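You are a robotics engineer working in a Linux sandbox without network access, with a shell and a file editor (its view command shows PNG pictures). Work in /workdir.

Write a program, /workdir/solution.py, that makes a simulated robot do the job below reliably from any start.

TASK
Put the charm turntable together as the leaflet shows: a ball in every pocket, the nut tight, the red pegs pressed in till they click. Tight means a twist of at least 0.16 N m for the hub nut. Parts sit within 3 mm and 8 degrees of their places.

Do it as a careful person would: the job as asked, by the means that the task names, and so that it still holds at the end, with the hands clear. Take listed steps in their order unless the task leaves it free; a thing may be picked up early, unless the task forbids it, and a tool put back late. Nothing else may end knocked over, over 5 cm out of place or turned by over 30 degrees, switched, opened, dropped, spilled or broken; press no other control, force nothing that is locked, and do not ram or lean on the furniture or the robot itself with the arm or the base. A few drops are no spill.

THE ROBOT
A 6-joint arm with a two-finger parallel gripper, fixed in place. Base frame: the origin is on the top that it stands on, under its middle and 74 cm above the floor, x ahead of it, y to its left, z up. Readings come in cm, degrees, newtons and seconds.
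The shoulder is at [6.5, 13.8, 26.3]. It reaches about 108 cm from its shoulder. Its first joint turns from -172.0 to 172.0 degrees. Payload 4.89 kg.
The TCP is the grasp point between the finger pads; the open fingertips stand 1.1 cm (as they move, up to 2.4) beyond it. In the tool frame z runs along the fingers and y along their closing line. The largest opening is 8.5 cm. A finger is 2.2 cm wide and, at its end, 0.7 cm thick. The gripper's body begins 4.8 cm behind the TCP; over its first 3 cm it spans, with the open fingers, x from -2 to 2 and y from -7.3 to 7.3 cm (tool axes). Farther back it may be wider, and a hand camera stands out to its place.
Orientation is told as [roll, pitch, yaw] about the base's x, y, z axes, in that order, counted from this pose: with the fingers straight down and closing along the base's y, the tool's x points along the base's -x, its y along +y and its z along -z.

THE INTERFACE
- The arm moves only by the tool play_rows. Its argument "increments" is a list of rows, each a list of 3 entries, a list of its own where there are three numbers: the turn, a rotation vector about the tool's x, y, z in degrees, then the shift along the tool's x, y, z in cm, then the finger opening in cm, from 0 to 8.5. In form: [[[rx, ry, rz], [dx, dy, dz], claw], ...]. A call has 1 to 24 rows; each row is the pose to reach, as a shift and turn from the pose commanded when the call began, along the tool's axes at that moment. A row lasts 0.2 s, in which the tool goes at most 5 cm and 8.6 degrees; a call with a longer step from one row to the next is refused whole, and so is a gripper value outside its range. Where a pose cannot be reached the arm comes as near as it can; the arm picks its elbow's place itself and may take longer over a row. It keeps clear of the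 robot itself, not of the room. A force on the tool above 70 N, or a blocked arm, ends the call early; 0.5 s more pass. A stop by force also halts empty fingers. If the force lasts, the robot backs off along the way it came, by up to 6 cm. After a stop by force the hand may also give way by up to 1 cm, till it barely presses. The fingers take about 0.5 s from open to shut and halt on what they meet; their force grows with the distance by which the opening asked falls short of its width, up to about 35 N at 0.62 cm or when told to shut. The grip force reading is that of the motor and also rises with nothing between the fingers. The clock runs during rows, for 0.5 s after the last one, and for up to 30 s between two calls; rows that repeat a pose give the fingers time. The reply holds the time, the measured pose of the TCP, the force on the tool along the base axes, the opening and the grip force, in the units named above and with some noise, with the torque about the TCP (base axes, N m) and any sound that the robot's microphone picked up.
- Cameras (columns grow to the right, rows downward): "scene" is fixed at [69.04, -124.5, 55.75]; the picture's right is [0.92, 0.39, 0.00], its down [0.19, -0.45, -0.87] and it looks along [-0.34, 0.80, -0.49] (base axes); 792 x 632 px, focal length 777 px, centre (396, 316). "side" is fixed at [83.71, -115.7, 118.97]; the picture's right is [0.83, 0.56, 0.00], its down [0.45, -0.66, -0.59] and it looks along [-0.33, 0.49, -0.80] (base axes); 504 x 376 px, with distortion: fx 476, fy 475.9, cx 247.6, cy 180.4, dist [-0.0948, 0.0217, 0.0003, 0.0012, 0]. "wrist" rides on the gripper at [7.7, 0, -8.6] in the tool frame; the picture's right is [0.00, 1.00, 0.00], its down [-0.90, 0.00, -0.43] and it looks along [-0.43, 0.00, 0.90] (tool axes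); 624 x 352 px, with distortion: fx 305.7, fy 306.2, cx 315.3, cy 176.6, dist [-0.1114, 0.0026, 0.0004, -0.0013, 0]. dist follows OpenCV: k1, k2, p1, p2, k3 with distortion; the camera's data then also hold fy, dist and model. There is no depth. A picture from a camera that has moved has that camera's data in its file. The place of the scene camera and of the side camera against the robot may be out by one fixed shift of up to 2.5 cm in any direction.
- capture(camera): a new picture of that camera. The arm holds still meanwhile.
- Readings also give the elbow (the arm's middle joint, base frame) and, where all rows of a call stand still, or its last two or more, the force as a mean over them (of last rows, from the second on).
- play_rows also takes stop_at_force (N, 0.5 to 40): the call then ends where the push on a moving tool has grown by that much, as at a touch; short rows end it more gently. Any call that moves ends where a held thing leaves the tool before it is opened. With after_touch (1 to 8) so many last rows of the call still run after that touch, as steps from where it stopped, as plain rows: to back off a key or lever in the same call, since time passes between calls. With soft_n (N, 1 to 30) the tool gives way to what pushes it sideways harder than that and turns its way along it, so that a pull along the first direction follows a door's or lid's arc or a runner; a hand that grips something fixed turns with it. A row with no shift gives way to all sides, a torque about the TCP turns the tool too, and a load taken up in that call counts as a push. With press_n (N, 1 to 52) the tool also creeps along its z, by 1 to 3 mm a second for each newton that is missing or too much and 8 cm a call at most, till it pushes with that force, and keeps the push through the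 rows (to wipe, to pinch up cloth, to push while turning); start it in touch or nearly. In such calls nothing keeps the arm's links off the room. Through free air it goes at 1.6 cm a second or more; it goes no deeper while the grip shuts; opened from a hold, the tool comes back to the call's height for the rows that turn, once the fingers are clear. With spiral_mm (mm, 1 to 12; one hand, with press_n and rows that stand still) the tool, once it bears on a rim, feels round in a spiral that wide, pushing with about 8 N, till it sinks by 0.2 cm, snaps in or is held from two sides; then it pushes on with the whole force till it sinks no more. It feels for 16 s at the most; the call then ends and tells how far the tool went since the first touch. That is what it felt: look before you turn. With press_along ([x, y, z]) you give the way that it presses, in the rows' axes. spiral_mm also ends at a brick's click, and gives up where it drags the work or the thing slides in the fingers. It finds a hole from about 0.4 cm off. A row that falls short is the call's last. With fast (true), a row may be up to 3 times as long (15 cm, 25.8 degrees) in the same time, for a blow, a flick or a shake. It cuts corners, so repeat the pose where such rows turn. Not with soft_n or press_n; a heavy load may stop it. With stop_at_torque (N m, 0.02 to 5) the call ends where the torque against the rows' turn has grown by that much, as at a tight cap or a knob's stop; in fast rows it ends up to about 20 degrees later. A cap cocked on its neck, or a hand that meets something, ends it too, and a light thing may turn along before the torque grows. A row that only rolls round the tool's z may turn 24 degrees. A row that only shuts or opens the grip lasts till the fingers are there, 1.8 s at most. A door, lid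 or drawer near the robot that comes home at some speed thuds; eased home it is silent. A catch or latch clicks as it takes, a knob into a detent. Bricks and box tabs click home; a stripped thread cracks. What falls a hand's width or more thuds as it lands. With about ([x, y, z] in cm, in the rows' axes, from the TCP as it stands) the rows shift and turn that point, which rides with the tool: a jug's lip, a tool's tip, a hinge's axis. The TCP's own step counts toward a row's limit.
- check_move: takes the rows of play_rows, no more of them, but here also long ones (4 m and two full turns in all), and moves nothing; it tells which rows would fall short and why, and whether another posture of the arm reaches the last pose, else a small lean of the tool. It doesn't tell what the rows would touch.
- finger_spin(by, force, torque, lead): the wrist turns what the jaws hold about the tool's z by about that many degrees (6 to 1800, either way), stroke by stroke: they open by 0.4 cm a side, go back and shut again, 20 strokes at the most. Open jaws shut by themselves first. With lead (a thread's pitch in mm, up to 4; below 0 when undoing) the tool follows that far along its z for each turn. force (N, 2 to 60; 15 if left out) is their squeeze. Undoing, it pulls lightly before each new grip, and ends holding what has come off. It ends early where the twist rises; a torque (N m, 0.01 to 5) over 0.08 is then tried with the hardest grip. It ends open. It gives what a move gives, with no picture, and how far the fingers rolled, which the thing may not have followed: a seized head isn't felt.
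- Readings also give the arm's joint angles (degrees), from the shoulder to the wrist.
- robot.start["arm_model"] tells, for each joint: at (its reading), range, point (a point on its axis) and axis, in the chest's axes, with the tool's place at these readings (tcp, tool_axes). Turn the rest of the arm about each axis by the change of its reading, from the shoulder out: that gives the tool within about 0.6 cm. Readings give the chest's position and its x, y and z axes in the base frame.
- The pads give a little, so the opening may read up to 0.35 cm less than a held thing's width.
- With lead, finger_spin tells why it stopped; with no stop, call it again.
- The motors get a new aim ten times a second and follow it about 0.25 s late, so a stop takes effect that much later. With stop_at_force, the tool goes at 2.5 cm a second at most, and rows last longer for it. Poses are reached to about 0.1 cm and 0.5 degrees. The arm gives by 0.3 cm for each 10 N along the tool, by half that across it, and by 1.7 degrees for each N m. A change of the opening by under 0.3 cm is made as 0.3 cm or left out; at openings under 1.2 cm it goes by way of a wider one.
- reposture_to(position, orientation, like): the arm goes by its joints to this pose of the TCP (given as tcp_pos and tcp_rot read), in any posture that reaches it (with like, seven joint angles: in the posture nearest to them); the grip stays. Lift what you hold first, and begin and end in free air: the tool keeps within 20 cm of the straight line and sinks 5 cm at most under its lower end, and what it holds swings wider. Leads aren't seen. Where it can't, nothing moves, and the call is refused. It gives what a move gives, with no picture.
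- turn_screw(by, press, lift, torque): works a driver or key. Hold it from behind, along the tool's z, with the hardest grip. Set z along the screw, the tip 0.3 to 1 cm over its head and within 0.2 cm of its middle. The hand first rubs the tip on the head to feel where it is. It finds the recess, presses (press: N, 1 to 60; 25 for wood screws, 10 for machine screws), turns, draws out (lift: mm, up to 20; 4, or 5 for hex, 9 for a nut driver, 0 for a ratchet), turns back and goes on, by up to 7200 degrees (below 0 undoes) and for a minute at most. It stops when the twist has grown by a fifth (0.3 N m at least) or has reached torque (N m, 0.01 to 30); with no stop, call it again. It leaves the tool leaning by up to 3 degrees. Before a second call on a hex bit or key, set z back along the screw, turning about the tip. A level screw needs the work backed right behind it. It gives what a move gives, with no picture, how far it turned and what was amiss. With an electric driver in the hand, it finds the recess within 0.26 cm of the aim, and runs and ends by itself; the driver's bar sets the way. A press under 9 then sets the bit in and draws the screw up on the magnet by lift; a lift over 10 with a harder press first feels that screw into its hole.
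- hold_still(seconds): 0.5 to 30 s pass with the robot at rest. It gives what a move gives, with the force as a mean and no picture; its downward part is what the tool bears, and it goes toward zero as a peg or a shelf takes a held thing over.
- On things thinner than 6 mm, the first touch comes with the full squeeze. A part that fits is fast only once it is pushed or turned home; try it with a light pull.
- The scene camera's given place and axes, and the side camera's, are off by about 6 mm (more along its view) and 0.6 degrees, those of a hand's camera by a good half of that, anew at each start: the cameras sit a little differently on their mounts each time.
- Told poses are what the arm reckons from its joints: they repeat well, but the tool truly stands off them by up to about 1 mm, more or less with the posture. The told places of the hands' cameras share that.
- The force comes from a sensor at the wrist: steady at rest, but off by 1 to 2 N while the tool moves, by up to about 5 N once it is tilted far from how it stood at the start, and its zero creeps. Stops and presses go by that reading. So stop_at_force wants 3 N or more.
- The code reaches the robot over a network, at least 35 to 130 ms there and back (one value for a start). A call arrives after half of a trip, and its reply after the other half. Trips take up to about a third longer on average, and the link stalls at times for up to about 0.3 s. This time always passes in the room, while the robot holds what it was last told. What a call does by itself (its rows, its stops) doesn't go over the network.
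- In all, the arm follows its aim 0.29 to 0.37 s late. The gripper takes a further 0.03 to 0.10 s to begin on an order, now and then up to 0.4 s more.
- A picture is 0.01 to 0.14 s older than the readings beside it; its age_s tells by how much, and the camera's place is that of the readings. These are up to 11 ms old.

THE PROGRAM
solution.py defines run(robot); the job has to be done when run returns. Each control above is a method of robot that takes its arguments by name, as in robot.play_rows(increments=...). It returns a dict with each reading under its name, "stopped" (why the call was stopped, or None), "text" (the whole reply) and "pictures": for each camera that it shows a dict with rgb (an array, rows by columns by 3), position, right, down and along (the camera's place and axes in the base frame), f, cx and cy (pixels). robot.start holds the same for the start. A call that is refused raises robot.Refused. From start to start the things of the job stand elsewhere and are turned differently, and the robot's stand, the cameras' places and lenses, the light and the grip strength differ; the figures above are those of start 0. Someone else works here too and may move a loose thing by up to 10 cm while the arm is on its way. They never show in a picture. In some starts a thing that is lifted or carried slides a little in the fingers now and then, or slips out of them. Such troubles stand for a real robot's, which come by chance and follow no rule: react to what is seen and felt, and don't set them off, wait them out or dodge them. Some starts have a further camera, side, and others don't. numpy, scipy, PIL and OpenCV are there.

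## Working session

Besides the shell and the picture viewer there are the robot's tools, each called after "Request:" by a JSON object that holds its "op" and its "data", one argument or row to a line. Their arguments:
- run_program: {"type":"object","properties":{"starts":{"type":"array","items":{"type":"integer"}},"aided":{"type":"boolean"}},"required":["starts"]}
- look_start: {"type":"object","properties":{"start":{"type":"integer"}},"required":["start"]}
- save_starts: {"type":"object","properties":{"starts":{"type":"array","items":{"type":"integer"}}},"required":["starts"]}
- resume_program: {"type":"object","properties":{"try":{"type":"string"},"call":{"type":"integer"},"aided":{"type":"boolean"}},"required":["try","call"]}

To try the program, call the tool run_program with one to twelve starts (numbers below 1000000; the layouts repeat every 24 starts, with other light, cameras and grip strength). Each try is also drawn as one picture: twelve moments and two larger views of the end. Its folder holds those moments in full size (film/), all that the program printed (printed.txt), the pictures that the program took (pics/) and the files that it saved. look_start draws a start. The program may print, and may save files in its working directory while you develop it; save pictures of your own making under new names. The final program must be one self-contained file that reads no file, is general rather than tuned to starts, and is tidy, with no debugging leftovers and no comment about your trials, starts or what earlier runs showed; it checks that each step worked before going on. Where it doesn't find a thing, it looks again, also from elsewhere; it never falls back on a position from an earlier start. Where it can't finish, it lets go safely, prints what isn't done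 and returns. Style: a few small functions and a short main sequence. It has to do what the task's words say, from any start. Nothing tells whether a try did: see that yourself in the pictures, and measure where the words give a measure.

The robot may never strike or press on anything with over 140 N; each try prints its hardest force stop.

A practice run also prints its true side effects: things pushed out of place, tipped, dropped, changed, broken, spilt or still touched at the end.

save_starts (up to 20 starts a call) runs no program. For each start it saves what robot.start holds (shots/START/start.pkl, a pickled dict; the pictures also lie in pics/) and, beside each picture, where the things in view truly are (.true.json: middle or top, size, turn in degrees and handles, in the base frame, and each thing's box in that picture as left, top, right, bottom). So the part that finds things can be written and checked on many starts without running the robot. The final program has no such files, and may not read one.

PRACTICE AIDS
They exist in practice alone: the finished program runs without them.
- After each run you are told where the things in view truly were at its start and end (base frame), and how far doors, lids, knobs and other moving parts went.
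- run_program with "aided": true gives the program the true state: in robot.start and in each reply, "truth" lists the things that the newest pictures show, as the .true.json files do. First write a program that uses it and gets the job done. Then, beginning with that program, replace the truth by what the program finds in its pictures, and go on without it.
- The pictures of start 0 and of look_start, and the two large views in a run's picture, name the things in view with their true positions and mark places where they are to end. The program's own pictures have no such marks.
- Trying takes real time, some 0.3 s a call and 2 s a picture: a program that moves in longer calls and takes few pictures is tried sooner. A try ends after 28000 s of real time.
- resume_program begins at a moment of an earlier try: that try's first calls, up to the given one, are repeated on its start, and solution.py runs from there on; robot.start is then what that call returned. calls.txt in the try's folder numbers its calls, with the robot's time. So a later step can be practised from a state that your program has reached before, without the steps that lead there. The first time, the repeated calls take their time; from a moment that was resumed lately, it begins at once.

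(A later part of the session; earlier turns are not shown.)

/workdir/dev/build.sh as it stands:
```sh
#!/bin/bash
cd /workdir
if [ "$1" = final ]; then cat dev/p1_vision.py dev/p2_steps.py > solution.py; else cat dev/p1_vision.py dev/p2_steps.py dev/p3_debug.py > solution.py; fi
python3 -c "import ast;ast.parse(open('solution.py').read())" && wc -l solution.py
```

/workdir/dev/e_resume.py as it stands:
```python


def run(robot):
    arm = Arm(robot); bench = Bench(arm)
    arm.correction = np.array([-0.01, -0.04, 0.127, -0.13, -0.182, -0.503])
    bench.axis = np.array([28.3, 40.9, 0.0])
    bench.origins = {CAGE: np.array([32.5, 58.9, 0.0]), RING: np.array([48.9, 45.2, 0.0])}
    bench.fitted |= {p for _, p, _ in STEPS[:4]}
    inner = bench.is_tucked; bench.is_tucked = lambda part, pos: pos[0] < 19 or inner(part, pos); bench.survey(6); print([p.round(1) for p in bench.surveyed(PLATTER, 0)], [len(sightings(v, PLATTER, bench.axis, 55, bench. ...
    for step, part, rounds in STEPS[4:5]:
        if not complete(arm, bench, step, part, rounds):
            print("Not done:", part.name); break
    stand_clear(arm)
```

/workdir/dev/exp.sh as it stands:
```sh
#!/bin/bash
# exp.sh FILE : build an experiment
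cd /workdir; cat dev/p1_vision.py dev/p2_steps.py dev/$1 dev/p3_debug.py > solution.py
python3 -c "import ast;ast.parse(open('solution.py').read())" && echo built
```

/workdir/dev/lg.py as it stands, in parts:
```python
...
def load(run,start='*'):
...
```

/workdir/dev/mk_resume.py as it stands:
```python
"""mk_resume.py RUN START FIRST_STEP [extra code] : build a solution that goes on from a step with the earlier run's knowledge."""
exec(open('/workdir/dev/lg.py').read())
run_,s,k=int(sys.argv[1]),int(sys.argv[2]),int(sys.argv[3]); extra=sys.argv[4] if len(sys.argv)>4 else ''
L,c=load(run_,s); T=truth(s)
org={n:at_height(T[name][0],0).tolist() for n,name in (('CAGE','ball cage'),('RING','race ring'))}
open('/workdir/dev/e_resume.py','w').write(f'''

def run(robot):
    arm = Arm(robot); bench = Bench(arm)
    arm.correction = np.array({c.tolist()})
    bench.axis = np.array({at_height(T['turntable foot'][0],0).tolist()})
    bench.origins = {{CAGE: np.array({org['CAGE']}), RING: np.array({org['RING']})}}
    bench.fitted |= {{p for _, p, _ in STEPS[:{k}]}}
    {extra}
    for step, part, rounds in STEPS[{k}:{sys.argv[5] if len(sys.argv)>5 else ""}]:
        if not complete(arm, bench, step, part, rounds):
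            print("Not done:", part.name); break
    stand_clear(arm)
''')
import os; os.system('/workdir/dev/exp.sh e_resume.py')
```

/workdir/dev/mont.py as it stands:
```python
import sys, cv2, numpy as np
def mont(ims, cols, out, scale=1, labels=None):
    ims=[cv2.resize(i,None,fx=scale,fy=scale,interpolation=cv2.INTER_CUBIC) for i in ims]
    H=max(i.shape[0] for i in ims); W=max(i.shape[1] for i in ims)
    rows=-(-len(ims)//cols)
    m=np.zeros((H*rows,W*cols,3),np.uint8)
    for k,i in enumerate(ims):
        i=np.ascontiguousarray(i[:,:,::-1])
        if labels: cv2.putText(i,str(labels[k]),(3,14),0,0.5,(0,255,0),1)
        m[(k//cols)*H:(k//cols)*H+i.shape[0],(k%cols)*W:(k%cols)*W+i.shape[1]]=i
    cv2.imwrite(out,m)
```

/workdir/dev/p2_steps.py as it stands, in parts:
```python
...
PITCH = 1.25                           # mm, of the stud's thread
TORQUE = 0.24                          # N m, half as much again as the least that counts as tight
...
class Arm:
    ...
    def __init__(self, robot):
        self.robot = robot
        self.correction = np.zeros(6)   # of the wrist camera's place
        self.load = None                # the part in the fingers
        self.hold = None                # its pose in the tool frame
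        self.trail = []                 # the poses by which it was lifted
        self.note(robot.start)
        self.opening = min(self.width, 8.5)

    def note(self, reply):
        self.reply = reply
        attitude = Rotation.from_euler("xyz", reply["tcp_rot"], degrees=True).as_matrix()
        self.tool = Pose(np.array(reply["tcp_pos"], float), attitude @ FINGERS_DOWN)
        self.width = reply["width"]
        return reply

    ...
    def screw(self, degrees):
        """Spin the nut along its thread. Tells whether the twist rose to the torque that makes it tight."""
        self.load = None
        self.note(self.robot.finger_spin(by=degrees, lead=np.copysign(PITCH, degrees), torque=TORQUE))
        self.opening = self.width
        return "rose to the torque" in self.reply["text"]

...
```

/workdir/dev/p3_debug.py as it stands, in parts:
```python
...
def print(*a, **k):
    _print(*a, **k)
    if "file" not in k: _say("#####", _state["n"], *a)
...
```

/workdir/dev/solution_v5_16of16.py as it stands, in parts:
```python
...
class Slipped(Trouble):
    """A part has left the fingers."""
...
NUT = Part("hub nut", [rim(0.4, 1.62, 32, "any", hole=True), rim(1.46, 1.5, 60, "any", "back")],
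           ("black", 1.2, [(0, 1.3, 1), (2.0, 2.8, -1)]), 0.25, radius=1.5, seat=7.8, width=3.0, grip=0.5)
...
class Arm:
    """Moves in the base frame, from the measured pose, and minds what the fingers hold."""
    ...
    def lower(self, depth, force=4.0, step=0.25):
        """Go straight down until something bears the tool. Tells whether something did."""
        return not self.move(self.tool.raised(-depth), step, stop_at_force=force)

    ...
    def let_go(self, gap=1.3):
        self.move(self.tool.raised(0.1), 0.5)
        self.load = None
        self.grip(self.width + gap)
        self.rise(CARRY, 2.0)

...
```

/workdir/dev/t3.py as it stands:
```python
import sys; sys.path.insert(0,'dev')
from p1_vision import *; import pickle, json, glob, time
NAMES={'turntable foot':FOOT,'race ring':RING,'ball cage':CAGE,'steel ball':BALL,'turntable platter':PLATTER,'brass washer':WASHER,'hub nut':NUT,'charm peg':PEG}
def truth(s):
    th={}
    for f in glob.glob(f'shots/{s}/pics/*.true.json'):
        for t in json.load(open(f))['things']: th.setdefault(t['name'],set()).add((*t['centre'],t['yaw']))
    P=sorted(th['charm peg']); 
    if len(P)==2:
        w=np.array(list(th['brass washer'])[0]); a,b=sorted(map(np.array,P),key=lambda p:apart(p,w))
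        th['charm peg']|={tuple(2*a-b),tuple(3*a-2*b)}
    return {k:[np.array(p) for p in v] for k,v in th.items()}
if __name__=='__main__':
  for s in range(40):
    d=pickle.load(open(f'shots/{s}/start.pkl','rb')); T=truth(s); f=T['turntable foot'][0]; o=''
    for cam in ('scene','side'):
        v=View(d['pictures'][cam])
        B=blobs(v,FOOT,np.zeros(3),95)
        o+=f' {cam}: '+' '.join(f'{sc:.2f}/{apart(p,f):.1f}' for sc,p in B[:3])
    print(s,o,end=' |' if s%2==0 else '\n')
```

View /workdir/dev/m.png

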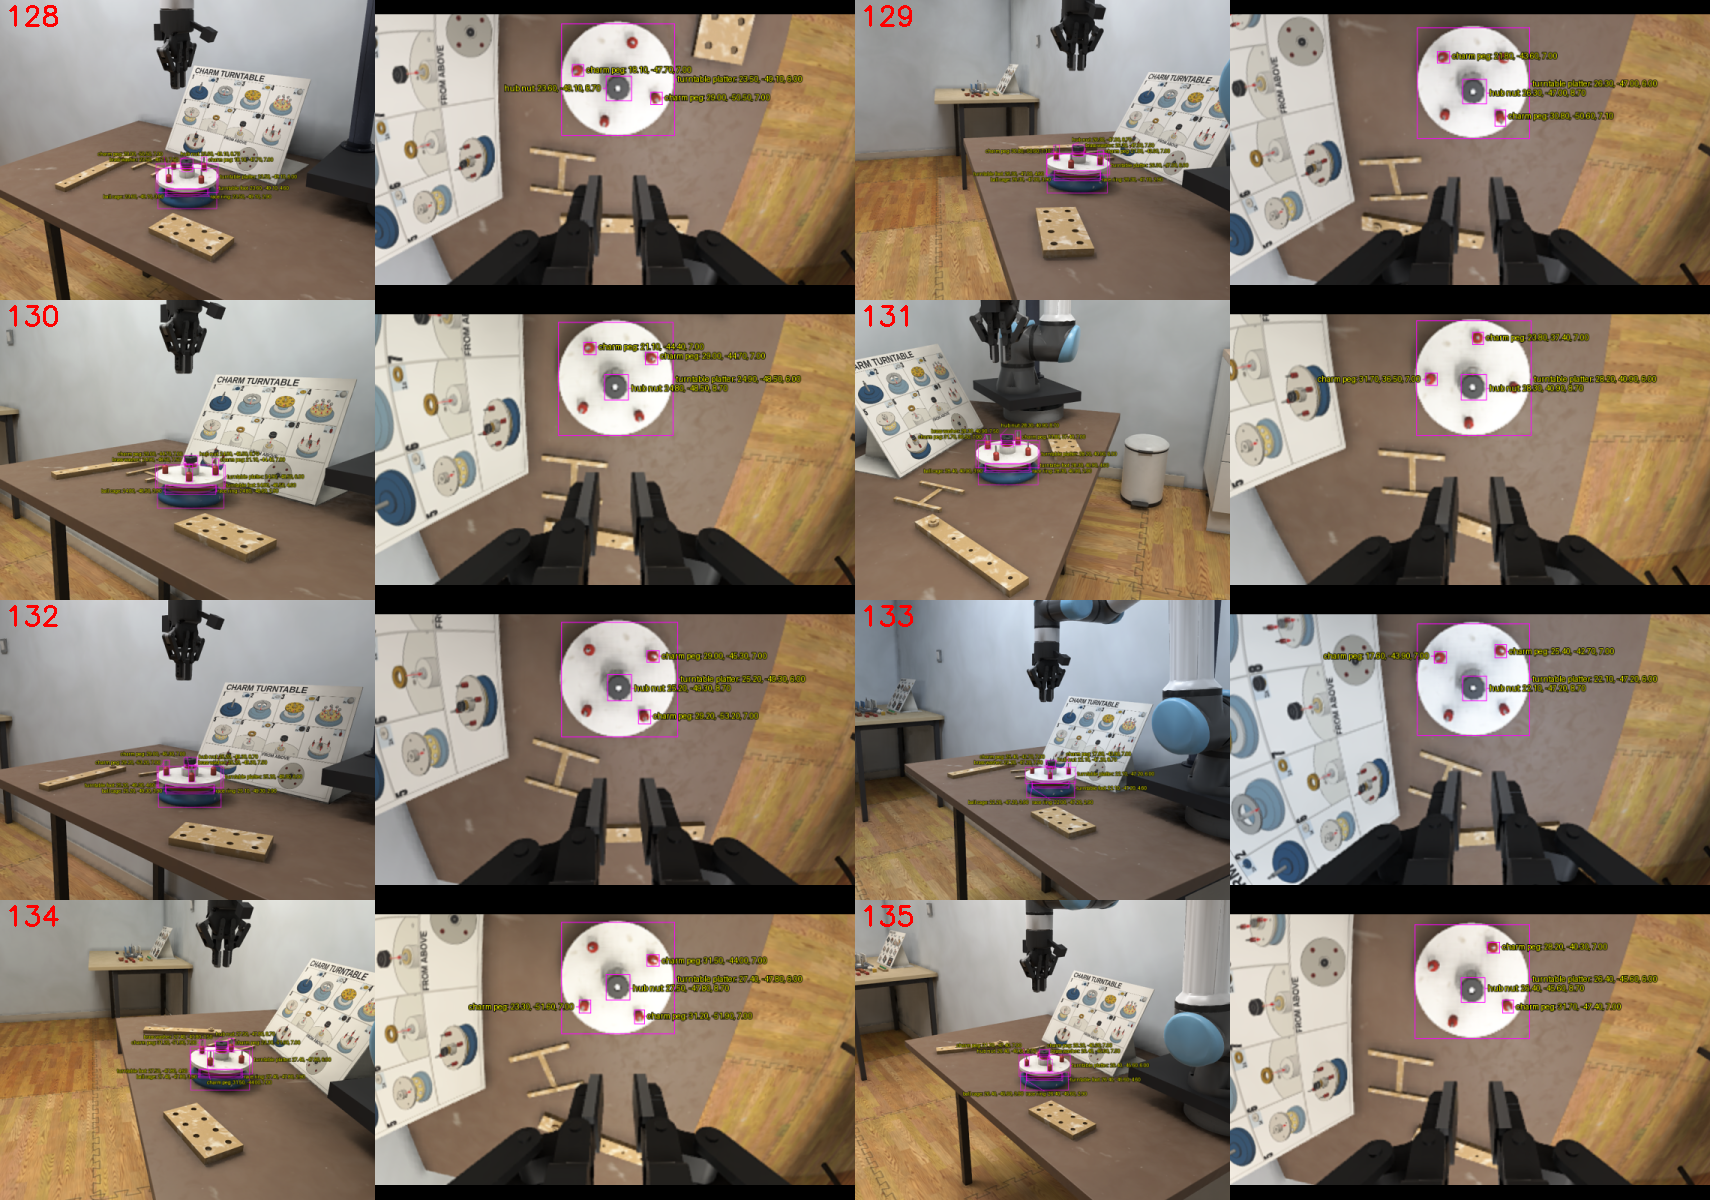

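```bash
cd /workdir && python3 - <<'EOF'
import glob,json,os
for s,lo,hi in ((131,100,300),(135,60,140)):
    d=f'runs/045_start{s}'
    caps=[l.split() for l in open(d+'/calls.txt') if 'capture' in l]
    fs=sorted(glob.glob(d+'/pics/*.json'),key=lambda f:int(os.path.basename(f).split('_')[0]))
    fs=[f for f in fs if 'true' not in f]
    print(s,len(caps),len(fs))
    fs=fs[len(fs)-len(caps):]
    for c,f in zip(caps,fs):
        if lo<=int(c[0])<=hi:
            j=json.load(open(f)); print(c[0],c[1],os.path.basename(f),[round(x,1) for x in j['position']])
EOF
```

```text
131 106 109
102 162.8 125_wrist.json [22.8, 35.5, 22.0]
111 178.1 135_wrist.json [24.2, 37.0, 23.5]
113 179.3 138_wrist.json [24.3, 37.1, 23.6]
115 185.0 140_wrist.json [13.6, 24.8, 23.7]
118 190.1 144_wrist.json [6.5, 28.7, 16.6]
125 201.8 152_wrist.json [24.3, 37.1, 23.6]
133 216.0 161_wrist.json [24.4, 37.0, 23.7]
135 217.8 163_wrist.json [15.2, 28.8, 23.6]
138 223.0 166_wrist.json [8.1, 32.5, 16.5]
145 234.1 174_wrist.json [24.3, 37.1, 23.6]
152 245.8 182_wrist.json [24.2, 37.0, 23.6]
154 248.2 184_wrist.json [10.9, 18.5, 24.5]
158 252.2 188_wrist.json [22.9, 35.5, 38.6]
160 255.8 191_wrist.json [22.9, 46.4, 26.7]
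163 262.8 194_wrist.json [33.8, 35.5, 26.7]
165 266.4 196_wrist.json [24.2, 37.0, 23.6]
167 268.6 198_wrist.json [11.7, 20.8, 23.5]
170 273.7 202_wrist.json [4.8, 24.9, 16.7]
177 285.6 210_wrist.json [24.3, 37.0, 23.6]
185 298.6 218_wrist.json [24.3, 37.1, 23.6]
187 300.7 221_wrist.json [8.3, 20.5, 24.0]
190 305.9 224_wrist.json [0.6, 22.6, 17.2]
197 318.4 232_wrist.json [24.3, 37.0, 23.6]
205 333.6 240_wrist.json [24.3, 36.9, 23.6]
207 335.6 243_wrist.json [10.8, 27.1, 23.6]
210 340.8 246_wrist.json [3.4, 29.9, 16.5]
217 352.5 253_wrist.json [24.3, 37.0, 23.6]
225 366.7 262_wrist.json [24.4, 37.1, 23.6]
227 368.7 264_wrist.json [12.3, 30.8, 23.6]
230 373.9 268_wrist.json [5.0, 33.9, 16.6]
237 385.4 275_wrist.json [24.3, 37.0, 23.6]
245 398.5 284_wrist.json [24.3, 37.1, 23.6]
247 400.7 286_wrist.json [9.2, 23.0, 23.5]
250 405.8 289_wrist.json [1.8, 25.9, 16.6]
257 418.1 297_wrist.json [24.2, 37.1, 23.6]
265 431.4 305_wrist.json [24.3, 37.0, 23.5]
267 433.4 307_wrist.json [13.5, 25.0, 23.6]
270 438.6 311_wrist.json [6.5, 28.8, 16.6]
273 445.6 314_wrist.json [10.9, 18.6, 24.6]
276 453.2 317_wrist.json [4.2, 22.3, 17.7]
283 465.3 325_wrist.json [24.3, 37.1, 23.6]
291 480.7 333_wrist.json [24.2, 37.0, 23.5]
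293 482.1 335_wrist.json [24.2, 37.0, 28.6]
296 488.1 339_wrist.json [13.9, 23.8, 26.1]
299 493.4 342_wrist.json [15.8, 15.9, 18.9]
135 107 110
60 96.2 074_wrist.json [28.4, -58.6, 23.6]
63 101.8 078_wrist.json [20.4, -58.0, 15.8]
71 116.1 088_wrist.json [30.7, -37.0, 21.4]
82 134.3 101_wrist.json [25.5, -40.0, 23.6]
90 150.1 111_wrist.json [25.6, -40.0, 23.7]
92 151.2 113_wrist.json [25.6, -40.0, 23.7]
94 153.2 115_wrist.json [22.4, -59.1, 23.6]
97 158.8 119_wrist.json [30.3, -57.7, 15.9]
105 171.8 128_wrist.json [25.1, -38.0, 38.5]
107 175.3 131_wrist.json [34.0, -44.6, 23.6]
110 182.6 134_wrist.json [18.9, -46.7, 23.6]
112 186.2 137_wrist.json [25.7, -40.0, 23.6]
114 188.2 139_wrist.json [22.4, -58.8, 23.6]
117 193.8 142_wrist.json [30.2, -57.4, 15.8]
120 198.6 146_wrist.json [29.3, -63.2, 23.6]
123 206.8 149_wrist.json [37.0, -61.1, 15.8]
131 221.0 158_wrist.json [25.4, -37.9, 22.1]
139 235.7 168_wrist.json [25.6, -40.0, 23.5]
```

```bash
cd /workdir && sed -n 150,160p runs/045_start131/calls.txt; head -3 runs/045_start131/calls.txt; cat > solution.py <<'EOF'
def run(robot):
    print(robot.start["text"][:1500])
EOF
```

```text
150 244.7 s play_rows
151 245.7 s play_rows
152 245.8 s capture
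153 248.1 s play_rows
154 248.2 s capture
155 249.0 s play_rows
156 249.9 s play_rows
157 252.2 s play_rows
158 252.2 s capture
159 255.8 s play_rows
160 255.8 s capture
1 0.1 s capture
2 0.2 s capture
3 1.5 s play_rows
```

Request:
{"op": "resume_program", "data": {
  "try": "045_start131",
  "call": 156
}}

```text
start 131: the program ran to its end; ended at 250 s after 0 calls; force stops 0; side effects: none; picture: runs/046_start131/film.png
truly, at the start (base frame, cm): turntable foot middle [28.3, 40.9, 4.6], turned -136.0 degrees; race ring middle [48.9, 45.2, 1.2], turned -142.0 degrees; ball cage middle [32.5, 58.9, 0.8], turned -136.0 degrees; steel ball middle [7.8, 40.9, 1.9], turned -112.0 degrees; steel ball middle [6.3, 37.0, 1.9], turned -112.0 degrees; steel ball middle [4.7, 33.1, 1.9], turned -112.0 degrees; steel ball middle [3.2, 29.2, 1.9], turned -112.0 degrees; steel ball middle [11.7, 39.3, 1.9], turned -112.0 degrees; steel ball middle [10.2, 35.4, 1.9], turned -112.0 degrees; steel ball middle [8.6, 31.5, 1.9], turned -112.0 degrees; steel ball middle [7.1, 27.6, 1.9], turned -112.0 degrees; turntable platter middle [17.5, 16.2, 1.3], turned -126.0 degrees; brass washer middle [51.3, 58.6, 2.3], turned -162.0 degrees; hub nut middle [23.4, 52.0, 0.9], turned -113.0 degrees; charm peg middle [44.8, 79.1, 2.9], turned -162.0 degrees; charm peg middle [46.3, 74.3, 2.9], turned -162.0 degrees
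truly, at the end (base frame, cm): turntable foot middle [28.3, 40.9, 4.6], turned -136.0 degrees; race ring middle [28.4, 40.9, 2.9], turned -130.0 degrees; ball cage middle [28.3, 41.0, 3.9], turned -146.0 degrees; steel ball middle [8.1, 40.8, 1.9], turned -113.0 degrees; steel ball middle [6.5, 36.9, 1.9], turned -113.0 degrees; steel ball middle [4.9, 33.0, 1.9], turned -112.0 degrees; steel ball middle [3.3, 29.2, 1.9], turned -113.0 degrees; steel ball middle [31.9, 43.4, 3.9], turned -124.0 degrees; steel ball middle [32.7, 40.1, 3.9], turned -156.0 degrees; steel ball middle [8.8, 31.4, 1.9], turned -113.0 degrees; steel ball middle [7.1, 27.6, 1.9], turned -113.0 degrees; turntable platter middle [17.5, 16.2, 1.3], turned -126.0 degrees; brass washer middle [51.3, 58.6, 2.3], turned -162.0 degrees; hub nut middle [23.4, 52.0, 0.9], turned -113.0 degrees; charm peg middle [44.8, 79.1, 2.9], turned -162.0 degrees; charm peg middle [46.3, 74.3, 2.9], turned -162.0 degrees
time: 249.9
tcp_pos: [14.13, 24.07, 14.9]
tcp_rot: [-0.1, 7.9, 58.7]
contact_force: [-0.2, 0.3, -0.2]
wrist_torque: [-0.06, -0.04, -0.01]
width: 2.92
grip_force: 0.1
joint angles: [42.1, -18.6, 0.0, 150.9, 124.7, 92.4, -16.4]
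elbow: [-4.49, -8.49, 66.6]
out of reach, approached as far as the arm can: row 1 (row 1: the arm would meet the robot's body; short by 3.8 cm and 0.0 degrees)
joints allow a turn about the tool's z of: [190.0, -150.0]
chest position: [0.0, -0.0, 26.28]
chest axes: [[1.0, 0.0, 0.0], [0.0, 1.0, 0.0], [0.0, 0.0, 1.0]]
```

```bash
cd /workdir && grep -n "finger_spin\|screw" runs/043_start63/trace.txt | cut -c1-520; grep -l crack runs/04[13]*/trace.txt; grep -n "fit_nut" runs/043_start63/trace.txt | head -3 | cut -c1-160; cat dev/lg.py | head -30
```

```text
444:363 fit_nut>screw 0 {'by': 1800, 'lead': np.float64(1.25), 'torque': 0.24} t 693.1 [26.45, -45.64, 11.09] [0.7, 0.7, 132.2] F [-1.4, -0.1, -0.2] T [0.01, -0.22, 0.03] w 4.4 0.0 ['fingers rolled: 970.0', 'strokes: 6']
445:364 fit_nut>screw 0 {'by': 1800, 'lead': np.float64(1.25), 'torque': 0.24} t 756.0 [26.41, -45.58, 10.76] [0.8, 0.3, 132.4] F [-1.2, 0.0, 0.1] T [0.0, -0.17, 0.03] w 4.4 0.1 ['fingers rolled: 900.0', 'strokes: 6']
446:365 fit_nut>screw 0 {'by': 1800, 'lead': np.float64(1.25), 'torque': 0.24} t 779.6 [26.36, -45.65, 10.67] [0.3, -0.9, -133.8] F [-1.4, 0.4, 0.0] T [-0.04, -0.2, 0.03] w 4.4 0.0 ['fingers rolled: 128.0', 'strokes: 3', 'stopped: the twist at the wrist rose to the torque asked for']
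424:345 fit_nut>locate>find>follow_hints>close_look>look>travel>move 4  t 600.0 [35.18, -43.18, 15.03] [0.0, -0.1, -61.6] F [-1.5, -0.3, 0.0] T [0.05, -0.23, 0.
425:346 PIC 84 fit_nut>locate>find>follow_hints>close_look>look
426:347 fit_nut>locate>find>follow_hints>close_look>look>travel>move 4  t 601.5 [42.29, -39.52, 15.04] [0.0, -0.1, -61.6] F [-1.5, -0.1, 0.0] T [0.01, -0.22, 0.
import sys; sys.path.insert(0,'/workdir/dev')
import pickle, glob, types
exec(open('/workdir/dev/p1_vision.py').read()+open('/workdir/dev/p2_steps.py').read())
from mont import mont
import re
def load(run,start='*'):
    run=glob.glob(f'/workdir/runs/{int(run):03d}_start{start}')[0]
    L=pickle.load(open(run+'/log.pkl','rb'))
    for t,d in L:
        for p in d['pictures'].values():
            if p['rgb'].ndim<3: p['rgb']=cv2.imdecode(p['rgb'],1)
    m=re.findall(r'fit calibrate.*\] \[(.*)\]',open(run+'/trace.txt').read())
    c=np.array(m[-1].split(),float) if m else np.zeros(6)
    return L,c
def tool_of(d): return Pose(np.array(d['tcp_pos']), Rotation.from_euler('xyz', d['tcp_rot'], degrees=True).as_matrix()@FINGERS_DOWN)
def view_of(d,c=np.zeros(6)): return View(d['pictures']['wrist'],c,tool_of(d),d['width'])
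def true(d,name): return [t for t in d.get('truth') or [] if t['name']==name]
def crop(v,point,size,k):
    c=v.project(point); x0,y0=int(c[0])-size,int(c[1])-size
    im=cv2.copyMakeBorder(v.rgb.astype(np.uint8),400,400,400,400,0)[y0+400:y0+400+2*size,x0+400:x0+400+2*size]
    im=np.ascontiguousarray(cv2.resize(im,None,fx=k,fy=k,interpolation=cv2.INTER_CUBIC))
    return im,lambda p:tuple(np.round((p-[x0,y0]+0.5)*k-0.5).astype(int).tolist())
def overlay(v,part,pose,size=None,window=3,px=480,gain=1):
    c=pose.place(np.mean([e.points.mean(0) for e in part.edges],0) if part.edges else [0,0,0.8])
    if size is None:
        P=v.project(pose.place(np.vstack([e.points for e in part.edges]))); size=int(np.abs(P-v.project(c)).max()*1.3+8)
    im,f=crop(v,c,size,max(1,int(px/(2*size))))
    im=np.clip(im*float(gain),0,255).astype(np.uint8)
    if part.edges:
        eye=pose.inverse().place(v.camera.pos)
```

```bash
cd /workdir && cat > dev/extra_branches.txt <<'EOF'
real_screw, real_press, todo = Arm.screw, press_home, {"nut", "peg"}
    def screw(self, degrees):
        if degrees < 0: NUT.seat = 7.8
        r = real_screw(self, degrees)
        if r and "nut" in todo: todo.discard("nut"); NUT.seat = 7.3
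        return r
    Arm.screw = screw
    def press(arm):
        if bench.clicks == 1 and "peg" in todo:
            todo.discard("peg"); arm.lower(1.2, 4, 0.1); arm.let_go(); raise Slipped("forced: let go unclicked")
        return real_press(arm)
    globals()["press_home"] = press
EOF
python3 dev/mk_resume.py 43 63 6 "$(cat dev/extra_branches.txt)" && tail -25 dev/e_resume.py
```

```text
built


def run(robot):
    arm = Arm(robot); bench = Bench(arm)
    arm.correction = np.array([0.12, -0.258, 0.4, -0.256, 0.06, -0.027])
    bench.axis = np.array([26.4, -45.6, 0.0])
    bench.origins = {CAGE: np.array([31.6, -64.9, 0.0]), RING: np.array([15.6, -65.5, 0.0])}
    bench.fitted |= {p for _, p, _ in STEPS[:6]}
    real_screw, real_press, todo = Arm.screw, press_home, {"nut", "peg"}
    def screw(self, degrees):
        if degrees < 0: NUT.seat = 7.8
        r = real_screw(self, degrees)
        if r and "nut" in todo: todo.discard("nut"); NUT.seat = 7.3
        return r
    Arm.screw = screw
    def press(arm):
        if bench.clicks == 1 and "peg" in todo:
            todo.discard("peg"); arm.lower(1.2, 4, 0.1); arm.let_go(); raise Slipped("forced: let go unclicked")
        return real_press(arm)
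    globals()["press_home"] = press
    for step, part, rounds in STEPS[6:]:
        if not complete(arm, bench, step, part, rounds):
            print("Not done:", part.name); break
    stand_clear(arm)
```

Request:
{"op": "resume_program", "data": {
  "try": "043_start63",
  "call": 344,
  "aided": true
}}

```text
start 63: the program ran to its end; ended at 1237 s after 250 calls; force stops 0; side effects: none; picture: runs/047_start63/film.png
truly, at the start (base frame, cm): turntable foot middle [26.4, -45.6, 4.6], turned 82.0 degrees; race ring middle [15.6, -65.5, 1.2], turned 89.0 degrees; ball cage middle [31.6, -64.9, 0.8], turned 89.0 degrees; steel ball middle [40.3, -28.5, 1.9], turned 96.0 degrees; steel ball middle [39.8, -24.3, 1.9], turned 96.0 degrees; steel ball middle [39.4, -20.1, 1.9], turned 96.0 degrees; steel ball middle [38.9, -16.0, 1.9], turned 96.0 degrees; steel ball middle [36.1, -29.0, 1.9], turned 96.0 degrees; steel ball middle [35.6, -24.8, 1.9], turned 96.0 degrees; steel ball middle [35.2, -20.6, 1.9], turned 96.0 degrees; steel ball middle [34.7, -16.4, 1.9], turned 96.0 degrees; turntable platter middle [21.1, -25.6, 1.3], turned 108.0 degrees; brass washer middle [22.6, -80.0, 2.3], turned 72.0 degrees; hub nut middle [42.3, -39.5, 0.9], turned 100.0 degrees; charm peg middle [43.0, -86.8, 2.9], turned 72.0 degrees; charm peg middle [38.2, -85.2, 2.9], turned 72.0 degrees
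truly, at the end (base frame, cm): turntable foot middle [26.4, -45.6, 4.6], turned 82.0 degrees; race ring middle [26.4, -45.6, 2.9], turned 101.0 degrees; ball cage middle [26.5, -45.6, 3.9], turned 90.0 degrees; steel ball middle [29.6, -42.5, 3.9], turned 68.0 degrees; steel ball middle [26.5, -50.0, 3.9], turned 81.0 degrees; steel ball middle [22.1, -45.6, 3.9], turned 129.0 degrees; steel ball middle [29.6, -48.7, 3.9], turned 76.0 degrees; steel ball middle [30.9, -45.5, 3.9], turned 138.0 degrees; steel ball middle [23.3, -42.4, 3.9], turned 101.0 degrees; steel ball middle [26.4, -41.2, 3.9], turned 81.0 degrees; steel ball middle [23.4, -48.8, 3.9], turned 42.0 degrees; turntable platter middle [26.4, -45.5, 6.0], turned 122.0 degrees; brass washer middle [26.4, -45.5, 7.5], turned 77.0 degrees; hub nut middle [26.4, -45.6, 8.7], turned 151.0 degrees; charm peg middle [21.0, -44.3, 7.0], turned 111.0 degrees; charm peg middle [27.7, -40.1, 7.0], turned 70.0 degrees
hub nut: the hub nut is not tight on the washer
peg: forced: let go unclicked
```

```bash
cd /workdir && dev/build.sh final && cmp solution.py dev/solution_v5_16of16.py && echo restored; grep -n "screw\|#####\|heard\|press_again>press_home\|free" runs/047_start63/trace.txt | sed 's/np.float64//' | cut -c1-260
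```

```text
1253 solution.py
restored
39:37 fit_nut>screw>screw 0 {'by': 1800, 'lead': (1.25), 'torque': 0.24} t 718.1 [26.43, -45.67, 11.05] [-0.5, 0.4, 131.4] F [-1.2, -0.2, 0.2] T [0.04, -0.17, 0.01] w 4.4 0.0 ['fingers rolled: 970.0', 'strokes: 6']
40:38 fit_nut>screw>screw 0 {'by': 1800, 'lead': (1.25), 'torque': 0.24} t 781.8 [26.44, -45.63, 10.69] [0.0, 0.5, 131.6] F [-1.2, 0.3, 0.0] T [-0.04, -0.17, 0.02] w 4.4 0.1 ['fingers rolled: 900.0', 'strokes: 6']
41:39 fit_nut>screw>screw 0 {'by': 1800, 'lead': (1.25), 'torque': 0.24} t 806.0 [26.42, -45.56, 10.62] [0.3, -0.3, -133.3] F [-1.5, 0.4, 0.2] T [-0.06, -0.22, 0.01] w 4.4 0.0 ['fingers rolled: 128.0', 'strokes: 3', 'stopped: the twist at the wrist rose to the
42:40 fit_nut>screw>screw 0 {'by': -720, 'lead': (-1.25), 'torque': 0.24} t 818.4 [26.42, -45.55, 10.64] [0.3, -0.4, -130.5] F [-1.3, 0.1, 0.2] T [-0.02, -0.18, 0.03] w 4.4 0.2 ['fingers rolled: 0.0', 'strokes: 2', 'stopped: the twist at the wrist rose to the 
45:##### 42 hub nut: the hub nut is not tight on the washer
63:58 fit_nut>screw>screw 0 {'by': 1800, 'lead': (1.25), 'torque': 0.24} t 859.7 [26.42, -45.64, 10.77] [0.1, -0.3, -82.6] F [-1.6, 0.3, 0.1] T [-0.03, -0.24, 0.02] w 4.48 0.0 ['fingers rolled: 0.0', 'strokes: 2', 'stopped: the twist at the wrist rose to the t
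72:     free 4
94:83 fit_peg>plug_in>press>press_home>move 5  t 901.9 [27.72, -40.22, 9.89] [0.5, -3.9, -79.0] F [-0.4, 1.5, 15.2] T [0.03, -0.15, 0.04] w 0.39 28.1 ['heard: snap']
103:     free 3
127:##### 110 peg: forced: let go unclicked
179:     free 2
198:173 fit_peg>press_again>press>press_home>move 5  t 1107.7 [21.0, -44.45, 9.81] [-0.2, -0.5, -38.5] F [-1.9, -0.2, 17.9] T [0.06, -0.23, 0.03] w 0.39 28.0 ['heard: snap']
207:     free 2
235:204 fit_peg>plug_in>press>press_home>move 5  t 1163.6 [25.18, -51.18, 9.86] [0.4, 0.0, -83.3] F [-1.0, 1.4, 9.1] T [0.17, -0.2, 0.02] w 0.39 28.1 ['heard: snap']
244:     free 1
280:243 fit_peg>plug_in>press>press_home>move 5  t 1226.7 [31.84, -47.0, 9.79] [-0.2, 0.2, -37.2] F [-1.9, 0.2, 20.2] T [0.1, -0.07, 0.02] w 0.39 28.4 ['heard: snap']
289:     free 0
```

```bash
cd /workdir && grep -l "DROP hub nut\|hub nut is not in the fingers" runs/*/trace.txt | while read f; do echo "== $f"; awk '/DROP hub nut|hub nut is not in the fingers/{on=1} on && /(measure|inspect) hub nut/{print; n++} on&&/#####/{print} n>=2{exit}' $f | cut -c1-190 | head -6; done; echo; grep -h "is not in the fingers" runs/0[2-4]*/printed.txt | sort | uniq -c
```

```text
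== runs/033_start13/trace.txt
##### 482 DROP hub nut 5.2
##### 484 hub nut: the hub nut is not in the fingers
     fit measure hub nut [ 29.07 -47.75  12.51] tilt 0.0 share 0.11 moved [ 0.03 -0.27  0.07] [('TRUE', [28.1, -48.6, 6.3], [5.5, 7.2], 0)] 
     measure hub nut None
== runs/033_start15/trace.txt
##### 419 DROP hub nut 5.8
##### 421 hub nut: the hub nut is not in the fingers
     fit measure hub nut [ 32.56 -43.18   5.48] tilt 0.0 share 0.98 moved [-0. -0. -0.] [('TRUE', [32.6, -43.2, 6.3], [5.5, 7.2], 0)] 
     measure hub nut [ 32.56 -43.18   5.48] tilt 0.0 [('TRUE', [32.6, -43.2, 6.3], [5.5, 7.2], 0)]

      5 ball cage: the ball cage is not in the fingers
      2 hub nut: the hub nut is not in the fingers
     21 peg: the peg is not in the fingers
      8 platter: the platter is not in the fingers
      7 race ring: the race ring is not in the fingers
      4 washer: the washer is not in the fingers
```

```bash
cd /workdir && python3 - <<'EOF'
p=open('dev/p2_steps.py').read()
a='''        self.load = None
        self.note(self.robot.finger_spin(by=degrees, lead=np.copysign(PITCH, degrees), torque=TORQUE))
'''
b='''        self.load = None
        lead, torque = (PITCH, TORQUE) if degrees > 0 else (-PITCH, 2 * TORQUE)
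        self.note(self.robot.finger_spin(by=degrees, lead=lead, torque=torque))
'''
assert p.count(a)==1
p=p.replace(a,b)
a='''"""Spin the nut along its thread. Tells whether the twist rose to the torque that makes it tight."""'''
b='''"""Spin the nut on, or with more torque off. Tells whether the twist rose to that torque."""'''
assert p.count(a)==1
open('dev/p2_steps.py','w').write(p.replace(a,b))
EOF
python3 dev/mk_resume.py 43 63 6 "$(cat dev/extra_branches.txt)" 7
```

```text
built
```

Request:
{"op": "resume_program", "data": {
  "try": "043_start63",
  "call": 344,
  "aided": true
}}

```text
start 63: the program ran to its end; ended at 954 s after 63 calls; force stops 0; side effects: none; picture: runs/048_start63/film.png
truly, at the start (base frame, cm): turntable foot middle [26.4, -45.6, 4.6], turned 82.0 degrees; race ring middle [15.6, -65.5, 1.2], turned 89.0 degrees; ball cage middle [31.6, -64.9, 0.8], turned 89.0 degrees; steel ball middle [40.3, -28.5, 1.9], turned 96.0 degrees; steel ball middle [39.8, -24.3, 1.9], turned 96.0 degrees; steel ball middle [39.4, -20.1, 1.9], turned 96.0 degrees; steel ball middle [38.9, -16.0, 1.9], turned 96.0 degrees; steel ball middle [36.1, -29.0, 1.9], turned 96.0 degrees; steel ball middle [35.6, -24.8, 1.9], turned 96.0 degrees; steel ball middle [35.2, -20.6, 1.9], turned 96.0 degrees; steel ball middle [34.7, -16.4, 1.9], turned 96.0 degrees; turntable platter middle [21.1, -25.6, 1.3], turned 108.0 degrees; brass washer middle [22.6, -80.0, 2.3], turned 72.0 degrees; hub nut middle [42.3, -39.5, 0.9], turned 100.0 degrees; charm peg middle [43.0, -86.8, 2.9], turned 72.0 degrees; charm peg middle [38.2, -85.2, 2.9], turned 72.0 degrees
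truly, at the end (base frame, cm): turntable foot middle [26.4, -45.5, 4.6], turned 82.0 degrees; race ring middle [26.4, -45.6, 2.9], turned 101.0 degrees; ball cage middle [26.5, -45.5, 3.9], turned 91.0 degrees; turntable platter middle [26.4, -45.6, 6.0], turned 121.0 degrees; brass washer middle [26.4, -45.6, 7.5], turned 76.0 degrees; hub nut middle [26.4, -45.5, 8.7], turned 159.0 degrees; charm peg middle [43.0, -86.8, 2.9], turned 72.0 degrees; charm peg middle [38.2, -85.2, 2.9], turned 72.0 degrees; charm peg middle [33.5, -83.6, 2.9], turned 72.0 degrees; charm peg middle [28.7, -82.1, 2.9], turned 72.0 degrees; ring rest middle [15.7, -65.5, 0.5], turned 88.0 degrees; turntable leaflet middle [-2.8, -55.1, 13.3], turned 87.0 degrees; ball block middle [37.3, -22.6, 0.7], turned 96.0 degrees
hub nut: the hub nut is not tight on the washer
```

```bash
cd /workdir && dev/build.sh final; grep -n "screw\|#####\|heard\|inspect hub\|measure hub" runs/048_start63/trace.txt | cut -c1-300; diff solution.py dev/solution_v5_16of16.py
```

```text
1254 solution.py
27:     measure hub nut [ 42.26 -39.51   0.  ] tilt 0.0 [('TRUE', [42.3, -39.5, 0.9], [0.0, 1.7], 0)]
40:38 fit_nut>screw>screw 0 {'by': 1800, 'lead': 1.25, 'torque': 0.24} t 721.4 [26.5, -45.67, 11.17] [0.2, 0.2, 132.0] F [-1.1, -0.2, -0.1] T [0.04, -0.14, 0.02] w 4.4 0.0 ['fingers rolled: 970.0', 'strokes: 6']
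41:39 fit_nut>screw>screw 0 {'by': 1800, 'lead': 1.25, 'torque': 0.24} t 782.2 [26.47, -45.62, 10.87] [0.5, -0.5, 132.4] F [-1.5, 0.3, 0.2] T [-0.05, -0.22, 0.01] w 4.4 0.1 ['fingers rolled: 900.0', 'strokes: 6']
42:40 fit_nut>screw>screw 0 {'by': 1800, 'lead': 1.25, 'torque': 0.24} t 806.0 [26.44, -45.58, 10.81] [-0.3, -0.8, -134.3] F [-1.4, 0.2, 0.2] T [-0.01, -0.22, 0.02] w 4.45 0.0 ['fingers rolled: 128.0', 'strokes: 3', 'stopped: the twist at the wrist rose to the torque asked for']
43:41 fit_nut>screw>screw 0 {'by': -720, 'lead': -1.25, 'torque': 0.48} t 859.9 [26.42, -45.53, 10.99] [-0.6, 0.8, 45.5] F [-1.2, 0.1, -0.1] T [0.01, -0.18, 0.02] w 4.4 0.0 ['fingers rolled: -720.0', 'strokes: 5']
46:##### 43 hub nut: the hub nut is not tight on the washer
60:     measure hub nut [ 26.43 -45.55   8.07] tilt 0.0 [('TRUE', [26.4, -45.5, 8.9], [8.1, 9.8], 0)]
64:59 fit_nut>screw>screw 0 {'by': 1800, 'lead': 1.25, 'torque': 0.24} t 949.9 [26.4, -45.57, 10.71] [0.5, 0.4, -81.1] F [-1.5, 0.2, 0.1] T [-0.02, -0.22, 0.01] w 4.48 0.0 ['fingers rolled: 711.0', 'strokes: 7', 'stopped: the twist at the wrist rose to the torque asked for']
68:     inspect hub nut [ 26.42 -45.58   7.8 ] tilt 0.0 [('TRUE', [26.4, -45.5, 8.7], [7.8, 9.5], 0)]
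600c600
<         """Spin the nut on, or with more torque off. Tells whether the twist rose to that torque."""
---
>         """Spin the nut along its thread. Tells whether the twist rose to the torque that makes it tight."""
602,603c602
<         lead, torque = (PITCH, TORQUE) if degrees > 0 else (-PITCH, 2 * TORQUE)
<         self.note(self.robot.finger_spin(by=degrees, lead=lead, torque=torque))
---
>         self.note(self.robot.finger_spin(by=degrees, lead=np.copysign(PITCH, degrees), torque=TORQUE))
```

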